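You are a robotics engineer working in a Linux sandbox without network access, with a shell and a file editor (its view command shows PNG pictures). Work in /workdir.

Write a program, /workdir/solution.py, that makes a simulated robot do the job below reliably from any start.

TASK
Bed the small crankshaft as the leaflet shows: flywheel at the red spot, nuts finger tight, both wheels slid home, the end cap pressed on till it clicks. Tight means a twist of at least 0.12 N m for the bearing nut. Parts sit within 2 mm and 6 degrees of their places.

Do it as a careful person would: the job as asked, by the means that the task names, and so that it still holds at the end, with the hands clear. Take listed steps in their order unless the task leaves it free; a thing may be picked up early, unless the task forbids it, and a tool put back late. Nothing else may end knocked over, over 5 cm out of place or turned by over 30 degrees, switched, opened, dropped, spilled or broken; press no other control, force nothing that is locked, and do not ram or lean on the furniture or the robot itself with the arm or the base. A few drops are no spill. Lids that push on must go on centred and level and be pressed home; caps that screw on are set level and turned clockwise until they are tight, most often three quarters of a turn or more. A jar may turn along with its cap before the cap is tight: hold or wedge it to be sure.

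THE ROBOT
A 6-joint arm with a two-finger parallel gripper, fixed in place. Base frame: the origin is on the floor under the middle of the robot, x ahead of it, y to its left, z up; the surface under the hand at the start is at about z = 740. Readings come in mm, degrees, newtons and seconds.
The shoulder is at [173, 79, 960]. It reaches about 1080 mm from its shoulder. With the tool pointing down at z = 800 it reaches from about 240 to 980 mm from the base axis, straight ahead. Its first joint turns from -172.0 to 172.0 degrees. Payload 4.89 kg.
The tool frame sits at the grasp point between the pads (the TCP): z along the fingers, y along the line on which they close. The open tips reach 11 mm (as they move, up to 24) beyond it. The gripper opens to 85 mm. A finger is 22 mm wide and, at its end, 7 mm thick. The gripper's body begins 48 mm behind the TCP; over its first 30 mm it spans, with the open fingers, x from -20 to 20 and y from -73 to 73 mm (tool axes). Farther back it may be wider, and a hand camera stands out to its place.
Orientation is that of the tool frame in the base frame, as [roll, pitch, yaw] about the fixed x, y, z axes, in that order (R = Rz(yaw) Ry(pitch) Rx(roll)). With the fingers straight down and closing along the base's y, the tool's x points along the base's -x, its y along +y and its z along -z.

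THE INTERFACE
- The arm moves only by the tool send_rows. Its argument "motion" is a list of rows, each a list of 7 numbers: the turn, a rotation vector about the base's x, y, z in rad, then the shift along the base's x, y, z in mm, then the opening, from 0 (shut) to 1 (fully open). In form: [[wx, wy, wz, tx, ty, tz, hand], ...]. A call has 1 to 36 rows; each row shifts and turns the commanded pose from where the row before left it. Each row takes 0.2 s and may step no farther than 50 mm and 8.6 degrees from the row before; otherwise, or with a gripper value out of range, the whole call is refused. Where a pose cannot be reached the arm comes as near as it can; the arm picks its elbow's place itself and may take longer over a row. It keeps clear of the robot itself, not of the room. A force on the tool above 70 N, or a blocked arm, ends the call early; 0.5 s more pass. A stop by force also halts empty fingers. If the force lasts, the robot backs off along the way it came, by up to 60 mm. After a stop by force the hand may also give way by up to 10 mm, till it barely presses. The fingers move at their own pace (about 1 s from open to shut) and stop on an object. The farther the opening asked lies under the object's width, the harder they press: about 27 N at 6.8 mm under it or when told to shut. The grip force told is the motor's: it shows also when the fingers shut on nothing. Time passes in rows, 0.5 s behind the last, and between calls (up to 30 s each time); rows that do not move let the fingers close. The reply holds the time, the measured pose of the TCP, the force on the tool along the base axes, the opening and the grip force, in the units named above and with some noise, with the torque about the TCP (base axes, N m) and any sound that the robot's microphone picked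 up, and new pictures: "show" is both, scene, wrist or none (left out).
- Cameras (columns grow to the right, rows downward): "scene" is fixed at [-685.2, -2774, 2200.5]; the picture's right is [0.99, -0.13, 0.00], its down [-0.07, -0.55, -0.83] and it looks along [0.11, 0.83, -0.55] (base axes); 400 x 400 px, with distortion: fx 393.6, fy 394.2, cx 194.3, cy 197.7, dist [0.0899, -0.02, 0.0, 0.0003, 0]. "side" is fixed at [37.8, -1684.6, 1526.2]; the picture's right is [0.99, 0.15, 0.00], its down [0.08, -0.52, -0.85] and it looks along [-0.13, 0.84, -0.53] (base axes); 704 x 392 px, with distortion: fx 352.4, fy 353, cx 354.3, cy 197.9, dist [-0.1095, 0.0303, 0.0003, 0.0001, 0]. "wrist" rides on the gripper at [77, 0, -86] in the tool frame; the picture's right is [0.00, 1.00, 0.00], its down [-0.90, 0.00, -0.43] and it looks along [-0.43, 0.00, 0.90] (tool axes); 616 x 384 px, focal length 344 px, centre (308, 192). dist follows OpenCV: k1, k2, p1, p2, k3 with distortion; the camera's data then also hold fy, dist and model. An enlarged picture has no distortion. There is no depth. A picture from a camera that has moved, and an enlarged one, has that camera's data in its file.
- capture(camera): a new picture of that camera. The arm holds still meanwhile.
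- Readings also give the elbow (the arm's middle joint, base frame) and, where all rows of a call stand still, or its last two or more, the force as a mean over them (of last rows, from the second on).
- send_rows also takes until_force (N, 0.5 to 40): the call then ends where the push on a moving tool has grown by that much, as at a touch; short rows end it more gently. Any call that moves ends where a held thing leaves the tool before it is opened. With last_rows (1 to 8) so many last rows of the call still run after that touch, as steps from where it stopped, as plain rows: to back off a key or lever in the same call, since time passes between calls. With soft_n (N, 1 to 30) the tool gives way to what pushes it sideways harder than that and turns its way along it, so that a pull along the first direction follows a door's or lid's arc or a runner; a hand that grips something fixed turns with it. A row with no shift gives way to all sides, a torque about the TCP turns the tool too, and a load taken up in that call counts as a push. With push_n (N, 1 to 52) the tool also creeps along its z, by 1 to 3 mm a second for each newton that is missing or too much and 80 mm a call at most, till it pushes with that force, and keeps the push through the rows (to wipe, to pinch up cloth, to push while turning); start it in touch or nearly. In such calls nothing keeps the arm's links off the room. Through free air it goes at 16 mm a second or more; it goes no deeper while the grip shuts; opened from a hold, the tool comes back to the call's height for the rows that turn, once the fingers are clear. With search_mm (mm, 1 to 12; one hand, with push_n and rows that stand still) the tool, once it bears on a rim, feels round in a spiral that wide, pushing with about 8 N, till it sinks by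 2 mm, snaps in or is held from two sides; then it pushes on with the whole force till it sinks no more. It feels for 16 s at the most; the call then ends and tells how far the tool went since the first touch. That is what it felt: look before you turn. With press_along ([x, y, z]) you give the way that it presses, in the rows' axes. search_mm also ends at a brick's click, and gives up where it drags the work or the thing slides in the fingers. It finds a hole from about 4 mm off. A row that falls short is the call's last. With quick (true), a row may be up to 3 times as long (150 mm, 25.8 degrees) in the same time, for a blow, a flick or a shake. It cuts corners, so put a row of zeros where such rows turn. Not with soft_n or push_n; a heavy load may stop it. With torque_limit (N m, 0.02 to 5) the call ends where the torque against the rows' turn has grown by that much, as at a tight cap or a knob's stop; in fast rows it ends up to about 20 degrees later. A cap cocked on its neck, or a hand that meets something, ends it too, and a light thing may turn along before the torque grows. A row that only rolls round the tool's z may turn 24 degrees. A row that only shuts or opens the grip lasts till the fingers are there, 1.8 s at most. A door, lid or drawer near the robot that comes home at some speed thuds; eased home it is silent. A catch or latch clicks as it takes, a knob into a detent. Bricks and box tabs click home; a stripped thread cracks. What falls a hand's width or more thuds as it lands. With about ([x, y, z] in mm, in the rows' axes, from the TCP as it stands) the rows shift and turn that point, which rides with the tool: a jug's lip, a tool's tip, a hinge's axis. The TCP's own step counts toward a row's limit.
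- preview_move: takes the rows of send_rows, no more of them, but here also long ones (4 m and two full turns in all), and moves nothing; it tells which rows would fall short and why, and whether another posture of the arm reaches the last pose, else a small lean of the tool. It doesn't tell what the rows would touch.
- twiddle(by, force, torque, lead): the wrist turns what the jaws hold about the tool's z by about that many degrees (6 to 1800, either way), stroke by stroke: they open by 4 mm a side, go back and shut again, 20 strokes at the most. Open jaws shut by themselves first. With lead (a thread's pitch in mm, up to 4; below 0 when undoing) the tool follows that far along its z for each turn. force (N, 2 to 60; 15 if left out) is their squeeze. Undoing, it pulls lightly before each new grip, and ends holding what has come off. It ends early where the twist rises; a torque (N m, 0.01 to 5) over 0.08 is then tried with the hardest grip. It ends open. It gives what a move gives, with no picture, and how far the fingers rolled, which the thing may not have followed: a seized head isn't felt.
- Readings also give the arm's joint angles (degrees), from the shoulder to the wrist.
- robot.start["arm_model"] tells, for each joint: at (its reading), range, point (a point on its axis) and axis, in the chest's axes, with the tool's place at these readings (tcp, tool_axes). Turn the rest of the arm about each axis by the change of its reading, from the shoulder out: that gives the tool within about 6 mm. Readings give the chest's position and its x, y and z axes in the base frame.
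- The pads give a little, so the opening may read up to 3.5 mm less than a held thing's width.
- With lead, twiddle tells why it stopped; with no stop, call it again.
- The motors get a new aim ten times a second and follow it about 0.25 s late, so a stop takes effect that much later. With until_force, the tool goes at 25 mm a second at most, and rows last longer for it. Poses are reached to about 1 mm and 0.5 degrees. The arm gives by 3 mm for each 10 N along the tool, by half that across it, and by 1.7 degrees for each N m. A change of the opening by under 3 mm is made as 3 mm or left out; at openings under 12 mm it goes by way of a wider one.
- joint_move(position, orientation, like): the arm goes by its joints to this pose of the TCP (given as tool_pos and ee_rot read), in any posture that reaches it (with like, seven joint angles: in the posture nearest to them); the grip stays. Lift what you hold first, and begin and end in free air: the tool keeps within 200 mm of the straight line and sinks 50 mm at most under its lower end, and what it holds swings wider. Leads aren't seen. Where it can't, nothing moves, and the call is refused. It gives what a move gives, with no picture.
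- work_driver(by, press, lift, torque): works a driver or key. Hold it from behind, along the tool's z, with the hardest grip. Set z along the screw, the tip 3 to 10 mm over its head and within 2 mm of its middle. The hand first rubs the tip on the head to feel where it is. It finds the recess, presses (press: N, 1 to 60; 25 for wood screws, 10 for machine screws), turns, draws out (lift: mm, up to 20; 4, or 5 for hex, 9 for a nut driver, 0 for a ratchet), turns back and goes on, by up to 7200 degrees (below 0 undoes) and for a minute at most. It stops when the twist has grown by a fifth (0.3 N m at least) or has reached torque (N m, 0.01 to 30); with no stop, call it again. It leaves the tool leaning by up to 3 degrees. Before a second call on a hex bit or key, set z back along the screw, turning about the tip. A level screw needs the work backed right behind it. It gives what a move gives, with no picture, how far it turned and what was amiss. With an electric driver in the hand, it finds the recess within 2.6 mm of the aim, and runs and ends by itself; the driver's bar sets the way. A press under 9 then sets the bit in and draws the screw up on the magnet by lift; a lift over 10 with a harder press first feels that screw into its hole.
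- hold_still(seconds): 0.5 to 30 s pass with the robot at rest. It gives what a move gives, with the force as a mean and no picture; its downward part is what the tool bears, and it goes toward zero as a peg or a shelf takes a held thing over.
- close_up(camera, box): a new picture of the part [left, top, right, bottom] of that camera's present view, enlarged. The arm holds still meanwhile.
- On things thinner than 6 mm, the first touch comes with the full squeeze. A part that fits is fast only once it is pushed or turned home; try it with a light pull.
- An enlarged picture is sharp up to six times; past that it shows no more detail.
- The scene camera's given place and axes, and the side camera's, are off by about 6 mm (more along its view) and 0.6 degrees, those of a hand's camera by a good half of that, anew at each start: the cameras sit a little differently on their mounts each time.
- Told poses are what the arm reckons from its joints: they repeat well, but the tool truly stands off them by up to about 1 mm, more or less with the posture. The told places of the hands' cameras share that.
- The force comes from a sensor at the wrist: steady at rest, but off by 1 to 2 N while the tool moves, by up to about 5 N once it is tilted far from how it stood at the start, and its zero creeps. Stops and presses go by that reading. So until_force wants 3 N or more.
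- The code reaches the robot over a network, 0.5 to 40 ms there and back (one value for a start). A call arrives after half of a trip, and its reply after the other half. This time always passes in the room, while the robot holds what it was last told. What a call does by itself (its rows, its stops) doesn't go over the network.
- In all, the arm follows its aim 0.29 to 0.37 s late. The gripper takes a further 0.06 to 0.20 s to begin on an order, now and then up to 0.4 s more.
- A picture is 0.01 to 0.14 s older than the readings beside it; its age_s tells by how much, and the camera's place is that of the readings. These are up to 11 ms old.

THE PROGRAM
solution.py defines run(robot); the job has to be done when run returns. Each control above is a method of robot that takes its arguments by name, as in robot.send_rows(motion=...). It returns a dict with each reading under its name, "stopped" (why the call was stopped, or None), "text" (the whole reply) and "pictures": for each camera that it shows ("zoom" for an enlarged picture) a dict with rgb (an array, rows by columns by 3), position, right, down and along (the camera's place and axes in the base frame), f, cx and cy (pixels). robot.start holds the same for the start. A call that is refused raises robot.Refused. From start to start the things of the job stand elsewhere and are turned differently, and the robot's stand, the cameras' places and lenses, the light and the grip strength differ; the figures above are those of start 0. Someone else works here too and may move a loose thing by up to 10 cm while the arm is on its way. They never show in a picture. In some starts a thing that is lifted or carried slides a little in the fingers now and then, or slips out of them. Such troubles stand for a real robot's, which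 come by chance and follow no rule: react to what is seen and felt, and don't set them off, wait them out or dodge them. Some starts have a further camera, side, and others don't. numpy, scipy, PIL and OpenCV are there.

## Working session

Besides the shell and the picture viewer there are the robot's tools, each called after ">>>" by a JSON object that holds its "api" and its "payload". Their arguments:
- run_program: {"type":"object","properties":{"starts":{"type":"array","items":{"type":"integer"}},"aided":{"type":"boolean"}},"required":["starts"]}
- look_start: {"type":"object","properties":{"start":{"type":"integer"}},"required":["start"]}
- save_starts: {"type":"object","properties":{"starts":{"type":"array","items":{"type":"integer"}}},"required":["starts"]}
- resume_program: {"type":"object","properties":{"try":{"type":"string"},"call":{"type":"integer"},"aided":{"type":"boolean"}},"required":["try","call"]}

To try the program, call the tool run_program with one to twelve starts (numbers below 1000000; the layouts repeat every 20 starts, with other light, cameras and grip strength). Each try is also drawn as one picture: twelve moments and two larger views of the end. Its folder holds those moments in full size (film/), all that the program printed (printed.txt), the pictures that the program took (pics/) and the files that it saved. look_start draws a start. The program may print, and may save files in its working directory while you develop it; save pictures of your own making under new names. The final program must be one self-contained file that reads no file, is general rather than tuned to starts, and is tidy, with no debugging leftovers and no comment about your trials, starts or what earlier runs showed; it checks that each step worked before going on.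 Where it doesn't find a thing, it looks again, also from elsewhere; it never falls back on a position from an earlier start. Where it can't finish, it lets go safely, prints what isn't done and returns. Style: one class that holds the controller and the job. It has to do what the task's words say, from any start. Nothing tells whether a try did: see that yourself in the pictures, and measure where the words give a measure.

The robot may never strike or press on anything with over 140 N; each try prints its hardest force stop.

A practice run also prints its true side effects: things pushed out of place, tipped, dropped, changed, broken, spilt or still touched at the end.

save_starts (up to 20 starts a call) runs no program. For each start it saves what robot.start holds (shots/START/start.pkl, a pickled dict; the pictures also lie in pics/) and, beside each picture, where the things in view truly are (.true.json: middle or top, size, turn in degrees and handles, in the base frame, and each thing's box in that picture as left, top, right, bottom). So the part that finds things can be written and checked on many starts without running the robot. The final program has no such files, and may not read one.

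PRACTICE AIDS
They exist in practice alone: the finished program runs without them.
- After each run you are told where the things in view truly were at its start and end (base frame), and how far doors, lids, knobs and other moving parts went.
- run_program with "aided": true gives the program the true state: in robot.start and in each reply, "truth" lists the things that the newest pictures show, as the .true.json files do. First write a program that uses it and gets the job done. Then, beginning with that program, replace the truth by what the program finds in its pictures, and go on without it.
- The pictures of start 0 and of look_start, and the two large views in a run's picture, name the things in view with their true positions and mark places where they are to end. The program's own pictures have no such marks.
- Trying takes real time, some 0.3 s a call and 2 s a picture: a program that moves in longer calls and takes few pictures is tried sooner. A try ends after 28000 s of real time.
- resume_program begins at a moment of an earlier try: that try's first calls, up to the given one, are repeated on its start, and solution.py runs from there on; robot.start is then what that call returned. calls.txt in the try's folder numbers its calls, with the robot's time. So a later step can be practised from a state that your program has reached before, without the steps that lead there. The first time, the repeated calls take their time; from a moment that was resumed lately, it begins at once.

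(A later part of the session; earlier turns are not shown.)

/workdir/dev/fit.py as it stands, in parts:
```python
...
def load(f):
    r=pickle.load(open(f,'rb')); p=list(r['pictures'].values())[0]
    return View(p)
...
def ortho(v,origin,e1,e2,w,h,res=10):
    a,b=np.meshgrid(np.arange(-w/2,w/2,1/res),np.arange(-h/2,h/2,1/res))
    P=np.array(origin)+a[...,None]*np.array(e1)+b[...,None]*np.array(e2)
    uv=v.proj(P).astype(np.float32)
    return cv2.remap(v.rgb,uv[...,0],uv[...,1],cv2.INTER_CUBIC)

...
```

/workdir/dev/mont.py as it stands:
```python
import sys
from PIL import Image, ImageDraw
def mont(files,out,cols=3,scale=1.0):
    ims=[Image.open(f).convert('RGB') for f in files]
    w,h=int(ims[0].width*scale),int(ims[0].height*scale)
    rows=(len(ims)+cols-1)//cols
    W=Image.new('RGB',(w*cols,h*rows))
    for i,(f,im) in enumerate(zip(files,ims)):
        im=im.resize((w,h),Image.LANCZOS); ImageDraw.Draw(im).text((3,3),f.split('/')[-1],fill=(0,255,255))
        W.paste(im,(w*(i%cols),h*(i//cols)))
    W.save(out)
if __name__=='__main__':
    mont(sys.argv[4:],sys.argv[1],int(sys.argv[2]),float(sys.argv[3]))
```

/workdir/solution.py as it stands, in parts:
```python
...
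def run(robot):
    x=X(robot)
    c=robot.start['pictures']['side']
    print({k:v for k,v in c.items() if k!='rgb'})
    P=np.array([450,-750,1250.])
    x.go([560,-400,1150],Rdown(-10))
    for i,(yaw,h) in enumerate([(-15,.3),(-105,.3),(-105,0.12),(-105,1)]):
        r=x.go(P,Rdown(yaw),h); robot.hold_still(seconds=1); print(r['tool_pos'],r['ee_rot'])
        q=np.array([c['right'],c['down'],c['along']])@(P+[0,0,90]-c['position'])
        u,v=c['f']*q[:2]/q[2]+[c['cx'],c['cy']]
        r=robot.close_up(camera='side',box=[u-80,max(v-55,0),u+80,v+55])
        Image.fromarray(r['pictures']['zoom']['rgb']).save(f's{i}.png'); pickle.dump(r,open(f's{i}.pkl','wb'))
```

```bash
cd /workdir; d=$(ls -d runs/* | tail -1); cat > dev/t4.py <<E
import sys; sys.path.insert(0,'dev')
from fit import *
from PIL import Image,ImageDraw
W=Image.new('RGB',(1800,1500))
for i,(yaw,ax) in enumerate([(-15,0),(-105,1),(-105,1),(-105,1)]):
    v=load(f'$d/s{i}.pkl'); R=Rot.from_euler('z',yaw,degrees=True).as_matrix()
    im=Image.fromarray(ortho(v,(450,-750,1250+85),R[:,ax],(0,0,-1),300,250,3)); dr=ImageDraw.Draw(im)
    for a in range(-140,141,20):
        dr.line([((a+150)*3,0),((a+150)*3,750)],fill=(0,120,255)); dr.text(((a+150)*3,2),str(a),fill='red')
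    for z in range(-40,210,20):
        dr.line([(0,(210-z)*3),(900,(210-z)*3)],fill=(0,120,255)); dr.text((2,(210-z)*3),str(z),fill='red')
    W.paste(im,(900*(i%2),750*(i//2)))
W.save('dev/a.png')
E
python3 dev/t4.py
```

```text
(no output)
```

View /workdir/dev/a.png

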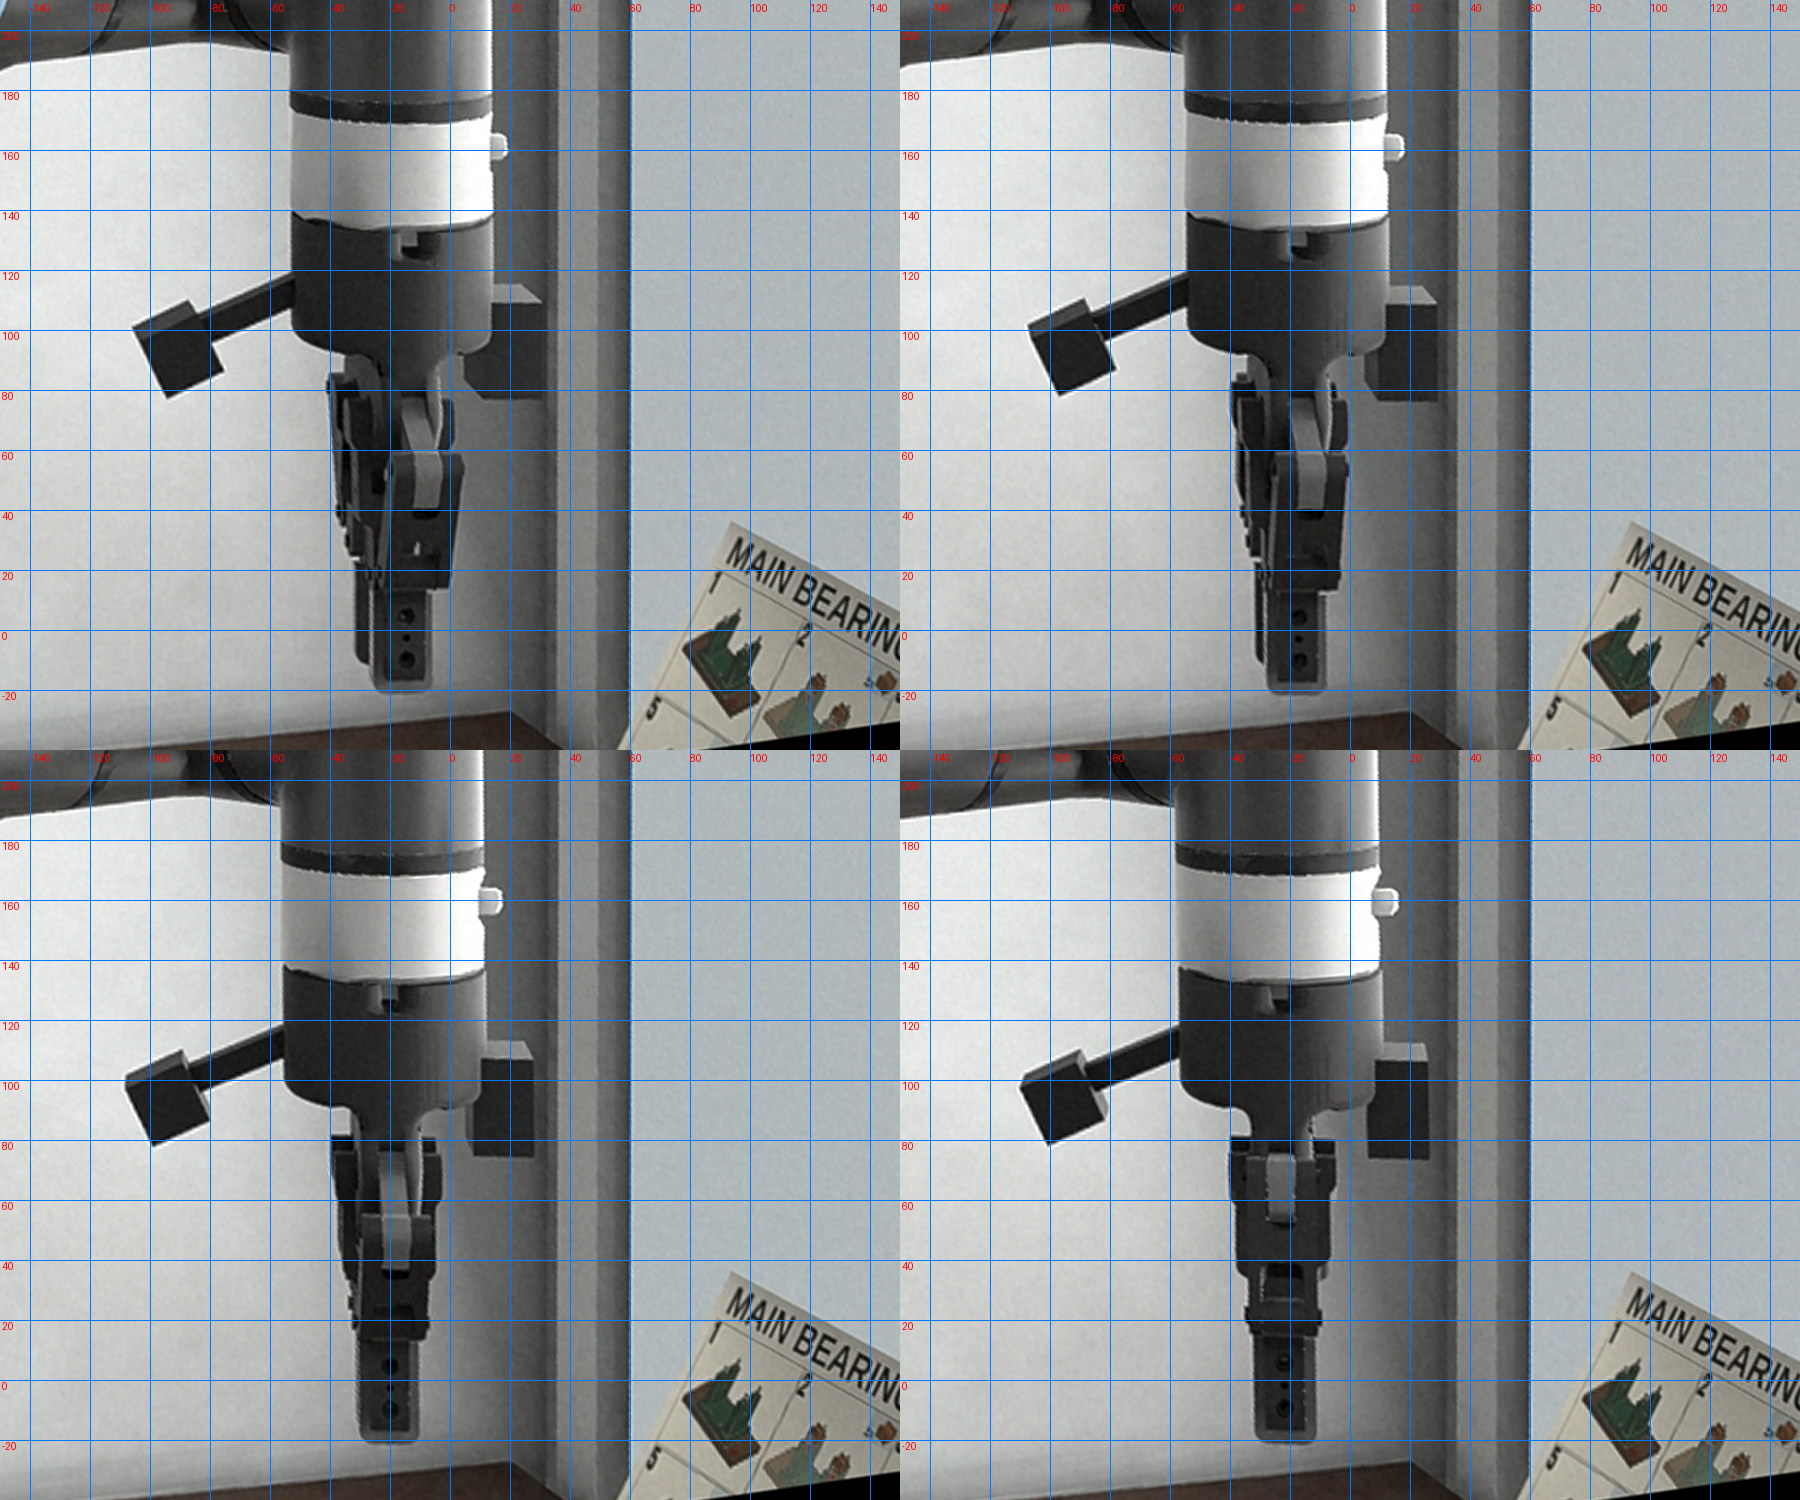

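```bash
cd /workdir; sed -i 's/450,-750,1250./400,-600,1100./; s/(-15,.3),(-105,.3),(-105,0.12),(-105,1)/(-20,.3),(-110,.35),(-110,0.2),(-110,1)/' solution.py
```

```text
(no output)
```

>>> {"api": "run_program", "payload": {"starts": [1], "aided": true}}

```text
start 1: the program ran to its end; ended at 17 s after 13 calls; force stops 0; side effects: none; picture: runs/008_start1/film.png
truly, at the start (base frame, mm): small crankshaft middle [780.0, -143.0, 774.0], turned 180.0 degrees; half bearing middle [698.0, 44.0, 749.0], turned -99.0 degrees; bearing keep middle [844.0, 26.0, 745.0], turned 65.0 degrees; wick oiler middle [726.0, -90.0, 754.0], turned -21.0 degrees; half bearing middle [791.0, 252.0, 749.0], turned -85.0 degrees; half bearing middle [559.0, 148.0, 749.0], turned -72.0 degrees; bearing keep middle [873.0, 129.0, 745.0], turned -28.0 degrees; wick oiler middle [552.0, 23.0, 754.0], turned 114.0 degrees; flywheel middle [665.0, -364.0, 801.0], turned 90.0 degrees; road pinion middle [790.0, 185.0, 784.0], turned -90.0 degrees; bearing nut middle [752.0, 71.0, 745.0], turned 150.0 degrees; bearing nut middle [830.0, -88.0, 745.0], turned 86.0 degrees; bearing nut middle [853.0, -151.0, 745.0], turned 52.0 degrees; bearing nut middle [758.0, -319.0, 745.0], turned -62.0 degrees; end cap middle [795.0, -352.0, 784.0], turned 90.0 degrees
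truly, at the end (base frame, mm): small crankshaft middle [780.0, -143.0, 774.0], turned 180.0 degrees; half bearing middle [850.0, 232.0, 749.0], turned -126.0 degrees; half bearing middle [698.0, 44.0, 749.0], turned -99.0 degrees; bearing keep middle [844.0, 26.0, 745.0], turned 65.0 degrees; half bearing middle [791.0, 252.0, 749.0], turned -85.0 degrees; half bearing middle [559.0, 148.0, 749.0], turned -72.0 degrees; bearing keep middle [873.0, 129.0, 745.0], turned -28.0 degrees; wick oiler middle [552.0, 23.0, 754.0], turned 114.0 degrees; flywheel middle [665.0, -364.0, 801.0], turned 90.0 degrees; bearing nut middle [830.0, -88.0, 745.0], turned 86.0 degrees; end cap middle [795.0, -352.0, 784.0], turned 90.0 degrees; double gear middle [640.0, -665.0, 755.0], turned -90.0 degrees
{'position': array([  -18.9, -1696.9,  1595. ]), 'right': array([0.997 , 0.0771, 0.    ]), 'down': array([ 0.0435, -0.5625, -0.8256]), 'along': array([-0.0637,  0.8232, -0.5642]), 'f': 360.7, 'cx': 354.3, 'cy': 197.9, 'fy': 361.3, 'dist': array([-1.095e-01,  3.030e-02,  3.000e-04,  1.000e-04,  0.000e+00]), 'model': 'radial', 'age_s': 0.043}
[400.3, -599.8, 1100.1] [-179.6, 0.0, 159.7]
[400.1, -599.8, 1100.0] [179.9, -0.1, 70.1]
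[400.1, -599.8, 1100.1] [179.9, -0.1, 70.1]
[399.9, -600.4, 1099.9] [179.9, -0.1, 70.1]
```

```bash
cd /workdir; d=$(ls -d runs/* | tail -1); sed -i "s#runs/007_start1#$d#; s/450,-750,1250/400,-600,1100/; s/-15,0/-20,0/; s/-105/-110/g" dev/t4.py; python3 dev/t4.py
```

```text
(no output)
```

View /workdir/dev/a.png

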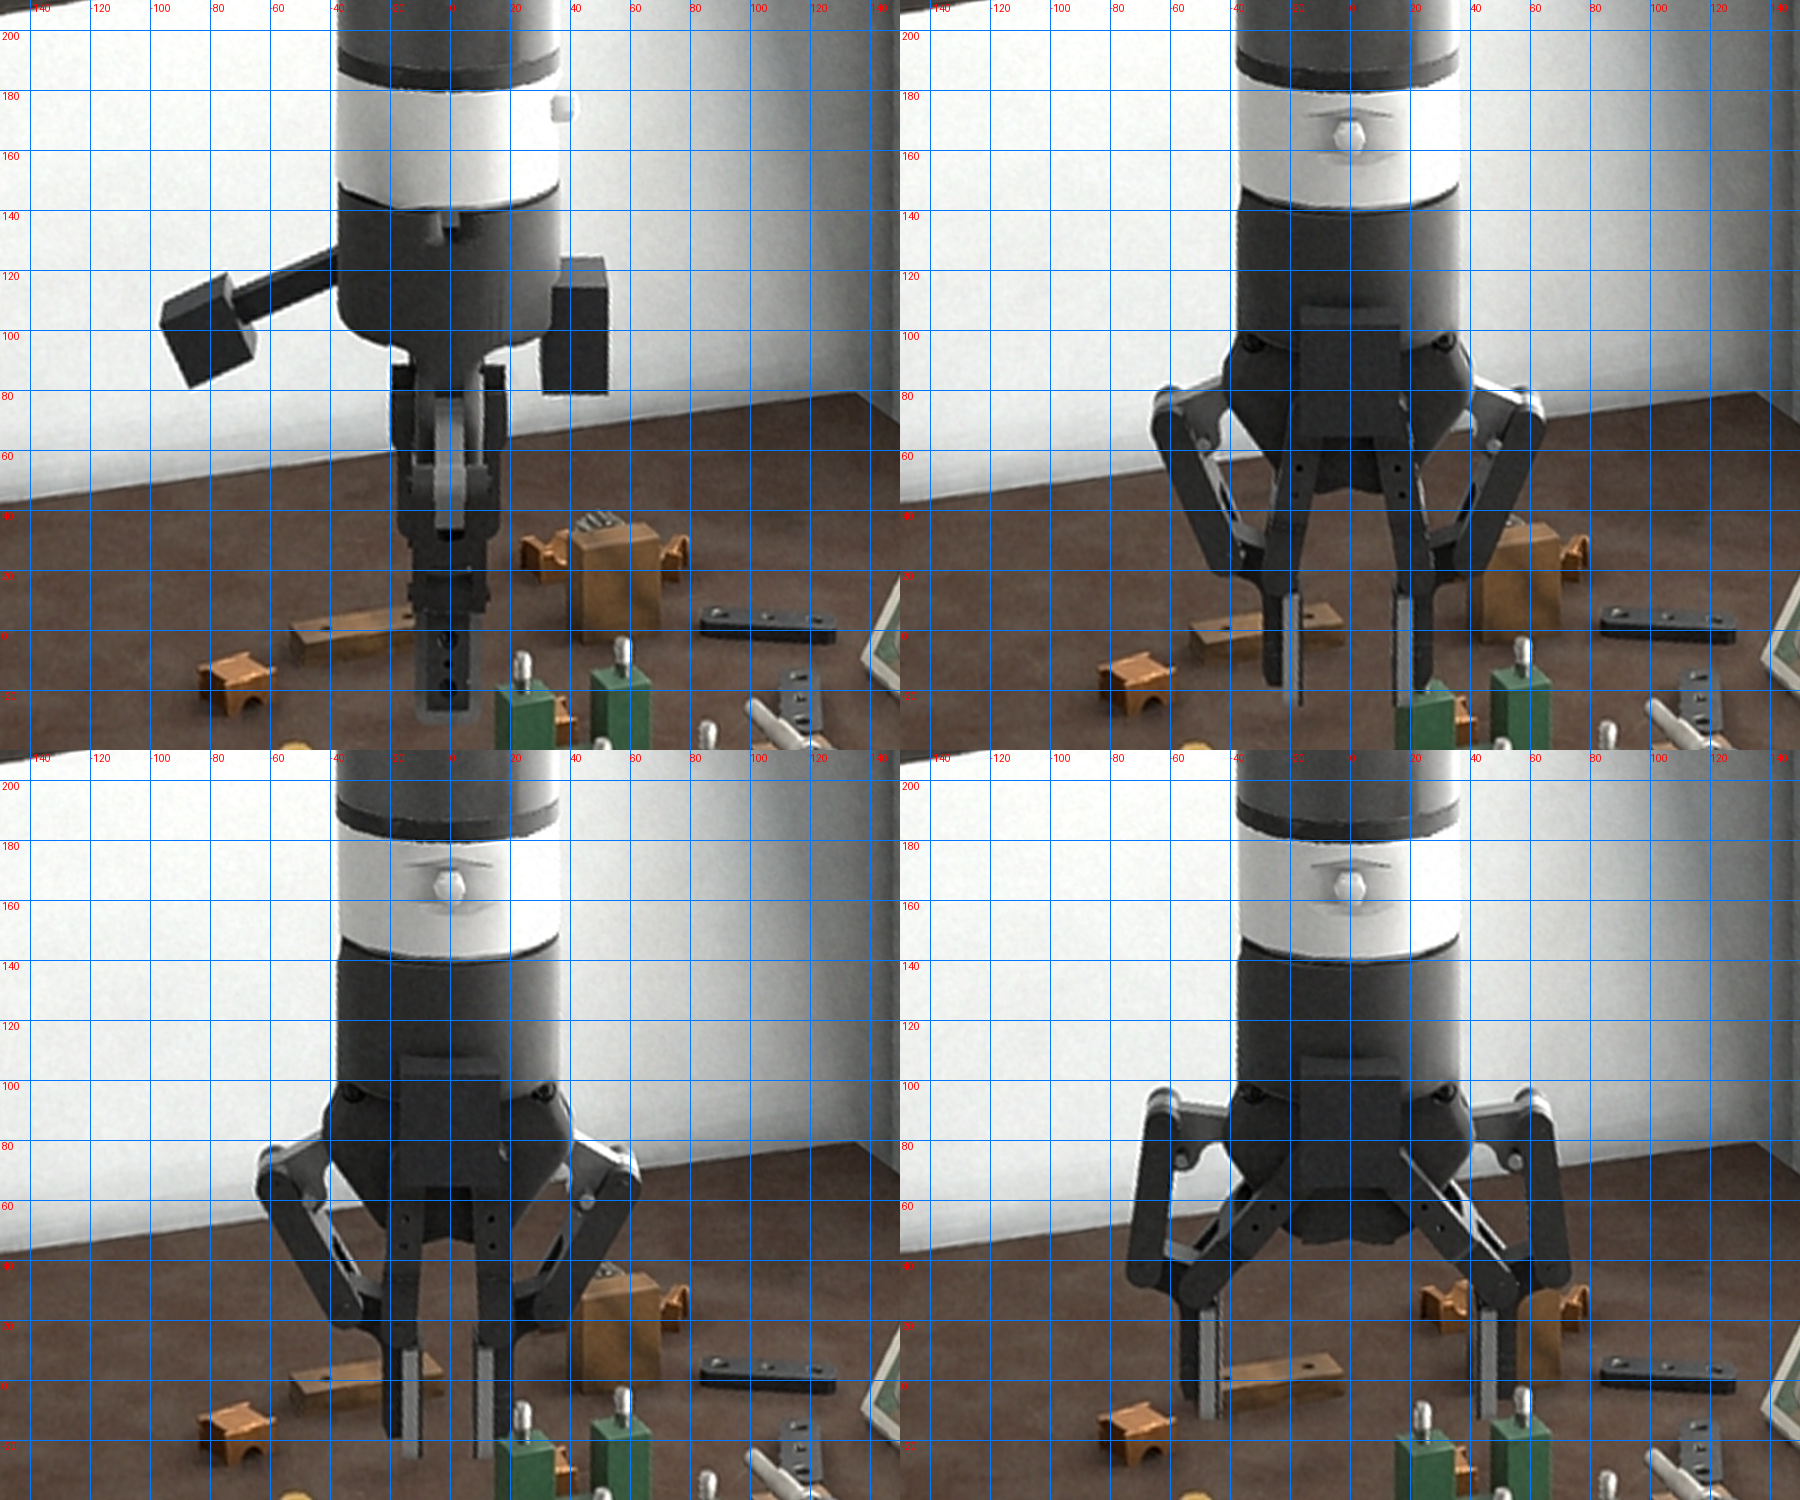

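```bash
cd /workdir; cat > dev/lib.py <<'E'
import numpy as np, json, pickle
from scipy.spatial.transform import Rotation as Rot
from PIL import Image
def Rdown(yaw=0.0, pitch=0.0):
    return Rot.from_euler('z',yaw,degrees=True).as_matrix()@Rot.from_euler('y',pitch,degrees=True).as_matrix()@np.diag([-1.,1,-1])
def tip(w): return 24.1-57.15*(1-np.sqrt(1-((w/2-5.3)/57.15)**2))
class X:
    def __init__(s,robot):
        s.r=robot; s.last=robot.start; s.hand=1.0 if robot.start['gripper_force']<5 else 0; s.sync()
        if s.hand: s.hand=min(1,s.last['width']/85)
    def sync(s): s.p,s.R=s.pose()
    def pose(s):
        return np.array(s.last['tool_pos'],float), Rot.from_euler('xyz',s.last['ee_rot'],degrees=True).as_matrix()
    def log(s,tag):
        r=s.last; print(tag,r['clock'],r['tool_pos'],r['ee_rot'],'F',r['ft_force'],'T',r['wrist_torque'],'w',r['width'],r['gripper_force'],(r['stopped'] or '')[:60],{k:v for k,v in r.items() if k not in('clock','tool_pos','ee_rot','ft_force','wrist_torque','width','gripper_force','stopped','text','truth','pictures','joint angles','elbow','chest position','chest axes',"joints allow a turn about the tool's z of")})
    def go(s,p,R=None,step=40,tag=None,still=0,**kw):
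        if R is None: R=s.R
        d=np.array(p,float)-s.p; w=Rot.from_matrix(R@s.R.T).as_rotvec()
        n=int(max(1,np.ceil(np.linalg.norm(d)/step),np.ceil(np.degrees(np.linalg.norm(w))/8)))
        s.last=s.r.send_rows(motion=[[*(w/n),*(d/n),s.hand]]*n+[[0]*6+[s.hand]]*still,**kw)
        s.p,s.R=np.array(p,float),R
        if s.last['stopped'] or 'push_n' in kw or 'soft_n' in kw: s.sync()
        if tag or s.last['stopped']: s.log(tag)
        return s.last
    def rel(s,d,**kw): return s.go(s.p+d,**kw)
    def grip(s,w):
        s.hand=w/85; s.last=s.r.send_rows(motion=[[0]*6+[s.hand]]); s.log(f'grip{w}')
    def shot(s,name,box=None):
        r=s.r.capture(camera='wrist') if box is None else s.r.close_up(camera='wrist',box=box)
        p=list(r['pictures'].values())[0]
        Image.fromarray(p['rgb']).save(name+'.png')
        r['tool']=s.last
        pickle.dump(r,open(name+'.pkl','wb'))
        return r
    def hand_shot(s,name): return s.shot(name,[188,150,428,300])
    def look(s,target,dist,yaw=0,pitch=0):
        R=Rdown(yaw,pitch)
        cam=np.array(target)-dist*(R@np.array([-.43,0,.9029]))
        return s.go(cam-R@np.array([77,0,-86.]),R,still=2)
    def over(s,p,R,z=900):
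        s.go([*s.p[:2],max(z,s.p[2])]); s.go([p[0],p[1],z],R)
    def pick(s,xy,yaw,w,h,name,pitch=0):
        s.hand=(w+12)/85; s.over(xy,Rdown(yaw,pitch)); s.go([*xy,740+h+tip(w)+20]); s.go([*xy,740+h+tip(w)],step=5,until_force=6,tag='down')
        s.grip(0); s.go([*xy,900],still=3,tag='lifted'); s.hand_shot(name)
def wrap(a,m=180): return (a+m/2)%m-m/2
E
cat dev/lib.py > solution.py; cat >> solution.py <<'E'
def run(robot):
    x=X(robot); B=np.array([660,-140.])
    def bearing(xy,yaw,sy,h,zb,name):
        x.pick(xy,wrap(yaw+90),28,h,name)
        t=B+[0,sy*50]; x.over(t,Rdown(0)); x.go([*t,740+97+h+tip(28)],still=2,tag='above'); x.hand_shot(name+'b')
        x.go([*t,740+zb-3+h+tip(28)],step=3,until_force=6,tag='seat'); print('bottom',x.p[2]-740-h-tip(28))
        x.grip(36); x.go([*t,900])
    bearing([791,252],-85,-1,3,56,'l0')
    bearing([850,232],-126,1,3,56,'l1')
    x.pick([780,-140],90,28,36,'crank')
    x.over(B,Rdown(90),920); x.go([*B,740+36+tip(28)+45],still=2,tag='above'); x.hand_shot('crankb')
    x.go([*B,740+36+tip(28)+26],step=2,until_force=6,tag='seat'); print('axis',x.p[2]-740-36-tip(28)+45)
    x.grip(40); x.go([*B,900])
    bearing([698,44],-99,-1,11,74,'u0')
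    bearing([559,148],-72,1,11,74,'u1')
    for xy,yaw,sy,n in (([844,26],65,-1,'k0'),([873,129],-28,1,'k1')):
        x.pick(xy,wrap(yaw),22,2,n)
        t=B+[0,sy*50]; x.over(t,Rdown(0)); x.go([*t,740+116+2+tip(22)],still=2,tag='above'); x.hand_shot(n+'b')
        x.go([*t,740+89+2+tip(22)],step=2,until_force=6,tag='seat'); print('bottom',x.p[2]-740-2-tip(22))
        x.grip(34); x.go([*t,900])
    x.look([*B,830],250); x.shot('done',[154,96,462,288])
E
```

```text
(no output)
```

>>> {"api": "run_program", "payload": {"starts": [1], "aided": true}}

```text
start 1: the program ran to its end; ended at 143 s after 100 calls; force stops 0; side effects: none; picture: runs/009_start1/film.png
truly, at the start (base frame, mm): small crankshaft middle [780.0, -143.0, 774.0], turned 180.0 degrees; half bearing middle [698.0, 44.0, 749.0], turned -99.0 degrees; bearing keep middle [844.0, 26.0, 745.0], turned 65.0 degrees; wick oiler middle [726.0, -90.0, 754.0], turned -21.0 degrees; half bearing middle [791.0, 252.0, 749.0], turned -85.0 degrees; half bearing middle [559.0, 148.0, 749.0], turned -72.0 degrees; bearing keep middle [873.0, 129.0, 745.0], turned -28.0 degrees; wick oiler middle [552.0, 23.0, 754.0], turned 114.0 degrees; flywheel middle [665.0, -364.0, 801.0], turned 90.0 degrees; road pinion middle [790.0, 185.0, 784.0], turned -90.0 degrees; bearing nut middle [752.0, 71.0, 745.0], turned 150.0 degrees; bearing nut middle [830.0, -88.0, 745.0], turned 86.0 degrees; bearing nut middle [853.0, -151.0, 745.0], turned 52.0 degrees; bearing nut middle [758.0, -319.0, 745.0], turned -62.0 degrees; end cap middle [795.0, -352.0, 784.0], turned 90.0 degrees
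truly, at the end (base frame, mm): small crankshaft middle [658.0, -142.0, 801.0], turned 151.0 degrees; half bearing middle [660.0, -90.0, 806.0], turned -90.0 degrees; half bearing middle [660.0, -190.0, 815.0], turned -90.0 degrees; bearing keep middle [660.0, -190.0, 845.0], turned 0.0 degrees; wick oiler middle [726.0, -90.0, 754.0], turned -21.0 degrees; half bearing middle [660.0, -90.0, 825.0], turned -90.0 degrees; bearing keep middle [660.0, -90.0, 839.0], turned 0.0 degrees; wick oiler middle [552.0, 23.0, 754.0], turned 114.0 degrees; flywheel middle [665.0, -364.0, 801.0], turned 90.0 degrees; bearing nut middle [752.0, 71.0, 745.0], turned 150.0 degrees; bearing nut middle [830.0, -88.0, 745.0], turned 86.0 degrees; bearing nut middle [853.0, -151.0, 745.0], turned 52.0 degrees; bearing nut middle [758.0, -319.0, 745.0], turned -62.0 degrees; end cap middle [795.0, -352.0, 784.0], turned 90.0 degrees; leaflet middle [999.0, -140.0, 873.0], turned -90.0 degrees
.01, -0.01] w 28.1 30.8 stopped in row 9: the force on the tool changed by as much a {'stopped in row 9': "the force on the tool changed by as much as was asked; the commanded pose now lies on the row's line, as far along as the tool got"}
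bottom 77.76608636080539
grip36 102.1 [660.2, -88.8, 852.1] [179.9, -0.3, 179.9] F [0.0, 0.0, 0.5] T [-0.01, 0.0, -0.02] w 36.4 0.1  {'mean force': [0.14, -0.22, 0.37]}
down 110.0 [843.5, 26.7, 766.1] [-180.0, 0.1, -115.1] F [0.1, 0.2, 0.5] T [-0.04, 0.01, -0.01] w 33.1 0.0  {}
grip0 111.5 [843.5, 26.7, 766.1] [-179.9, 0.1, -115.1] F [0.1, -0.3, 0.4] T [0.01, 0.02, 0.0] w 22.1 31.0  {'mean force': [0.22, 0.09, 0.4]}
lifted 113.6 [843.4, 26.7, 899.9] [-180.0, 0.1, -115.1] F [0.1, 0.1, -1.5] T [-0.06, -0.01, -0.02] w 22.1 31.0  {'mean force': [-0.15, 0.1, -1.01]}
above 118.4 [660.0, -188.8, 881.6] [-179.9, -0.1, -179.9] F [-0.1, -0.2, -0.9] T [0.01, -0.01, -0.02] w 22.1 30.8  {'mean force': [0.08, -0.09, -0.92]}
seat 121.2 [659.8, -189.7, 866.3] [-179.9, -0.1, -179.9] F [0.2, -0.2, 1.1] T [-0.01, 0.01, -0.03] w 22.1 31.2 stopped in row 11: the force on the tool changed by as much  {'stopped in row 11': "the force on the tool changed by as much as was asked; the commanded pose now lies on the row's line, as far along as the tool got"}
bottom 100.48496241098573
grip34 122.5 [659.8, -189.7, 866.3] [-179.9, -0.1, -179.9] F [0.4, 0.1, 1.0] T [-0.03, 0.05, 0.0] w 33.6 0.0  {'mean force': [0.28, -0.02, 0.83]}
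down 129.8 [872.7, 129.9, 765.9] [-179.8, 0.0, 152.0] F [0.1, 0.0, 0.3] T [-0.01, 0.01, 0.0] w 33.6 0.1  {}
grip0 131.1 [872.6, 129.9, 765.9] [-179.8, 0.0, 152.0] F [-0.2, -0.1, 0.1] T [-0.04, 0.0, -0.02] w 22.1 31.0  {'mean force': [0.02, -0.05, 0.33]}
lifted 133.2 [872.7, 130.1, 900.1] [-179.8, 0.0, 152.0] F [0.6, 0.3, -1.2] T [-0.06, 0.08, 0.0] w 22.1 31.2  {'mean force': [0.14, 0.31, -0.92]}
above 137.8 [660.0, -89.6, 881.4] [179.9, 0.2, -180.0] F [0.1, 0.0, -0.5] T [-0.02, 0.01, 0.01] w 22.1 31.0  {'mean force': [0.37, 0.02, -0.63]}
seat 139.5 [659.2, -89.8, 875.9] [179.9, 0.1, -179.9] F [-0.5, -0.1, -1.2] T [-0.03, 0.06, 0.0] w 22.1 30.7 stopped in row 5: the force on the tool changed by as much a {'stopped in row 5': "the force on the tool changed by as much as was asked; the commanded pose now lies on the row's line, as far along as the tool got"}
bottom 110.08496241098575
grip34 140.6 [659.5, -90.0, 876.5] [179.9, 0.1, -179.9] F [0.3, 0.0, 0.2] T [-0.01, 0.03, -0.02] w 33.6 0.0  {'mean force': [0.23, -0.07, -0.07]}
```

```bash
cd /workdir; d=$(ls -d runs/* | tail -1); cat $d/printed.txt; python3 dev/mont.py dev/a.png 3 1 $d/{l0,l0b,l1b,crank,crankb,u0,u0b,k0,k0b,k1b,done}.png
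```

```text
down 7.0 [791.5, 252.4, 765.6] [-179.8, 0.0, -174.9] F [0.2, 0.1, 0.5] T [-0.02, 0.03, 0.01] w 40.4 0.1  {}
grip0 8.5 [791.4, 252.4, 765.6] [-179.8, 0.0, -174.9] F [0.1, 0.2, 0.5] T [-0.02, 0.0, 0.0] w 0.0 21.9  {'mean force': [0.17, 0.19, 0.59]}
lifted 10.6 [791.3, 252.4, 899.5] [-179.8, 0.0, -174.9] F [0.0, 0.3, -0.2] T [-0.05, 0.01, -0.01] w 0.0 21.7  {'mean force': [-0.06, 0.06, 0.35]}
above 16.0 [660.6, -189.0, 862.8] [179.9, 0.1, -179.9] F [0.1, 0.0, 0.7] T [0.01, 0.0, -0.01] w 0.0 21.6  {'mean force': [0.4, -0.24, 0.4]}
seat 19.8 [660.6, -189.3, 820.6] [179.9, 0.1, -179.9] F [-0.5, 0.6, 3.2] T [-0.05, 0.01, 0.02] w 0.0 21.5  {}
bottom 53.0
grip36 21.3 [660.4, -189.4, 819.5] [179.9, 0.1, -179.9] F [0.0, -0.2, 0.6] T [0.03, 0.0, 0.01] w 36.0 0.1  {'mean force': [-0.09, 0.51, 1.83]}
down 31.5 [850.0, 233.0, 766.7] [180.0, -0.2, 144.2] F [-0.3, 0.1, 0.5] T [-0.03, -0.04, 0.0] w 40.0 0.0  {}
grip0 32.8 [850.0, 233.1, 766.6] [180.0, -0.2, 144.2] F [-0.3, 0.1, 0.6] T [-0.03, -0.03, 0.01] w 28.1 30.7  {'mean force': [-0.33, 0.1, 0.55]}
lifted 34.9 [849.6, 233.2, 900.2] [180.0, -0.2, 144.2] F [0.0, -0.2, -1.0] T [0.01, 0.0, -0.01] w 28.1 30.9  {'mean force': [-0.38, -0.04, -0.51]}
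above 39.9 [660.0, -88.6, 863.4] [179.8, 0.1, 180.0] F [0.0, 0.0, 0.1] T [-0.02, 0.01, 0.01] w 28.1 31.1  {'mean force': [0.34, 0.02, -0.42]}
seat 41.5 [659.6, -89.6, 856.6] [-180.0, 0.1, 180.0] F [-1.3, -0.2, -1.3] T [-0.05, 0.0, -0.02] w 28.1 31.1 stopped in row 5: the force on the tool changed by as much a {'stopped in row 5': "the force on the tool changed by as much as was asked; the commanded pose now lies on the row's line, as far along as the tool got"}
bottom 90.16608636080537
grip36 42.8 [660.2, -88.7, 856.9] [-180.0, 0.1, 180.0] F [-0.1, 0.3, 0.6] T [-0.06, -0.03, 0.0] w 36.4 0.0  {'mean force': [-0.4, 0.1, -0.01]}
down 51.4 [780.9, -139.5, 799.5] [180.0, 0.0, -90.1] F [0.3, 0.1, 0.7] T [-0.04, 0.04, 0.01] w 40.4 0.1  {}
grip0 52.9 [780.9, -139.5, 799.5] [180.0, 0.0, -90.1] F [0.2, 0.0, 0.7] T [-0.01, 0.01, 0.0] w 27.6 30.8  {'mean force': [0.22, 0.03, 0.72]}
lifted 54.8 [780.9, -139.3, 900.3] [180.0, 0.0, -90.1] F [0.0, 0.0, -3.5] T [-0.01, 0.0, -0.01] w 27.6 30.7  {'mean force': [-0.19, 0.25, -3.23]}
above 58.6 [660.7, -139.8, 844.6] [180.0, 0.0, -90.1] F [0.3, 0.1, -3.3] T [-0.03, 0.04, 0.0] w 27.6 30.9  {'mean force': [0.49, 0.07, -3.61]}
seat 61.4 [660.3, -139.6, 830.1] [-180.0, 0.3, -89.9] F [0.3, 0.3, -3.2] T [-0.04, 0.02, 0.01] w 27.6 30.7 stopped in row 10: the force on the tool changed by as much  {'stopped in row 10': "the force on the tool changed by as much as was asked; the commanded pose now lies on the row's line, as far along as the tool got"}
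axis 75.66608636080537
grip40 62.7 [660.6, -139.6, 830.7] [179.8, -0.2, -89.9] F [0.3, 0.0, 0.6] T [-0.02, 0.03, 0.0] w 40.4 0.2  {'mean force': [0.26, 0.08, -0.47]}
down 70.8 [698.4, 44.4, 775.3] [-179.9, -0.6, 171.1] F [0.0, 0.1, 0.7] T [-0.02, -0.01, -0.01] w 40.4 0.2  {}
grip0 72.3 [698.4, 44.4, 775.3] [-179.8, -0.6, 171.1] F [0.2, 0.2, 0.5] T [-0.02, 0.04, -0.01] w 28.1 30.7  {'mean force': [0.05, 0.17, 0.79]}
lifted 74.4 [697.9, 44.7, 900.7] [-179.9, -0.6, 171.1] F [-0.1, 0.0, -1.0] T [-0.02, -0.01, -0.01] w 28.1 30.3  {'mean force': [-0.33, 0.2, -0.81]}
above 78.6 [660.5, -189.5, 871.9] [-179.9, -0.6, 179.9] F [0.1, 0.0, -0.6] T [-0.02, -0.01, -0.01] w 28.1 30.7  {'mean force': [0.31, -0.11, -0.69]}
seat 81.2 [660.2, -189.8, 845.9] [-179.8, -0.6, 179.9] F [-0.1, -1.3, 0.0] T [-0.05, -0.01, -0.02] w 28.1 30.8  {}
bottom 71.0
grip36 82.3 [660.3, -189.4, 845.8] [-179.8, -0.6, 179.9] F [-0.2, 0.0, 0.4] T [-0.02, -0.04, -0.01] w 36.4 0.0  {'mean force': [-0.2, -0.51, 0.29]}
down 90.3 [559.6, 148.8, 774.9] [-180.0, -0.3, -162.0] F [0.1, -0.1, 0.7] T [-0.02, 0.02, -0.02] w 40.4 0.1  {}
grip0 92.0 [559.6, 148.8, 774.9] [-180.0, -0.3, -162.0] F [0.0, 0.0, 0.8] T [-0.03, -0.02, -0.01] w 28.1 30.3  {'mean force': [0.05, 0.01, 0.8]}
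lifted 94.0 [559.6, 149.2, 900.4] [-180.0, -0.3, -162.0] F [0.0, 0.1, -1.0] T [-0.02, 0.0, -0.02] w 28.1 30.9  {'mean force': [-0.36, 0.09, -0.8]}
above 98.5 [660.3, -88.9, 871.9] [179.9, -0.4, 179.9] F [0.4, -0.3, -0.2] T [0.03, 0.05, 0.0] w 28.1 30.8  {'mean force': [0.35, -0.4, -0.56]}
seat 101.0 [660.6, -89.8, 852.2] [179.9, -0.3, 179.9] F [0.5, -0.7, 0.6] T [-0.04, -0.01, -0.01] w 28.1 30.8 stopped in row 9: the force on the tool changed by as much a {'stopped in row 9': "the force on the tool changed by as much as was asked; the commanded pose now lies on the row's line, as far along as the tool got"}
bottom 77.76608636080539
grip36 102.1 [660.2, -88.8, 852.1] [179.9, -0.3, 179.9] F [0.0, 0.0, 0.5] T [-0.01, 0.0, -0.02] w 36.4 0.1  {'mean force': [0.14, -0.22, 0.37]}
down 110.0 [843.5, 26.7, 766.1] [-180.0, 0.1, -115.1] F [0.1, 0.2, 0.5] T [-0.04, 0.01, -0.01] w 33.1 0.0  {}
grip0 111.5 [843.5, 26.7, 766.1] [-179.9, 0.1, -115.1] F [0.1, -0.3, 0.4] T [0.01, 0.02, 0.0] w 22.1 31.0  {'mean force': [0.22, 0.09, 0.4]}
lifted 113.6 [843.4, 26.7, 899.9] [-180.0, 0.1, -115.1] F [0.1, 0.1, -1.5] T [-0.06, -0.01, -0.02] w 22.1 31.0  {'mean force': [-0.15, 0.1, -1.01]}
above 118.4 [660.0, -188.8, 881.6] [-179.9, -0.1, -179.9] F [-0.1, -0.2, -0.9] T [0.01, -0.01, -0.02] w 22.1 30.8  {'mean force': [0.08, -0.09, -0.92]}
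seat 121.2 [659.8, -189.7, 866.3] [-179.9, -0.1, -179.9] F [0.2, -0.2, 1.1] T [-0.01, 0.01, -0.03] w 22.1 31.2 stopped in row 11: the force on the tool changed by as much  {'stopped in row 11': "the force on the tool changed by as much as was asked; the commanded pose now lies on the row's line, as far along as the tool got"}
bottom 100.48496241098573
grip34 122.5 [659.8, -189.7, 866.3] [-179.9, -0.1, -179.9] F [0.4, 0.1, 1.0] T [-0.03, 0.05, 0.0] w 33.6 0.0  {'mean force': [0.28, -0.02, 0.83]}
down 129.8 [872.7, 129.9, 765.9] [-179.8, 0.0, 152.0] F [0.1, 0.0, 0.3] T [-0.01, 0.01, 0.0] w 33.6 0.1  {}
grip0 131.1 [872.6, 129.9, 765.9] [-179.8, 0.0, 152.0] F [-0.2, -0.1, 0.1] T [-0.04, 0.0, -0.02] w 22.1 31.0  {'mean force': [0.02, -0.05, 0.33]}
lifted 133.2 [872.7, 130.1, 900.1] [-179.8, 0.0, 152.0] F [0.6, 0.3, -1.2] T [-0.06, 0.08, 0.0] w 22.1 31.2  {'mean force': [0.14, 0.31, -0.92]}
above 137.8 [660.0, -89.6, 881.4] [179.9, 0.2, -180.0] F [0.1, 0.0, -0.5] T [-0.02, 0.01, 0.01] w 22.1 31.0  {'mean force': [0.37, 0.02, -0.63]}
seat 139.5 [659.2, -89.8, 875.9] [179.9, 0.1, -179.9] F [-0.5, -0.1, -1.2] T [-0.03, 0.06, 0.0] w 22.1 30.7 stopped in row 5: the force on the tool changed by as much a {'stopped in row 5': "the force on the tool changed by as much as was asked; the commanded pose now lies on the row's line, as far along as the tool got"}
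bottom 110.08496241098575
grip34 140.6 [659.5, -90.0, 876.5] [179.9, 0.1, -179.9] F [0.3, 0.0, 0.2] T [-0.01, 0.03, -0.02] w 33.6 0.0  {'mean force': [0.23, -0.07, -0.07]}
```

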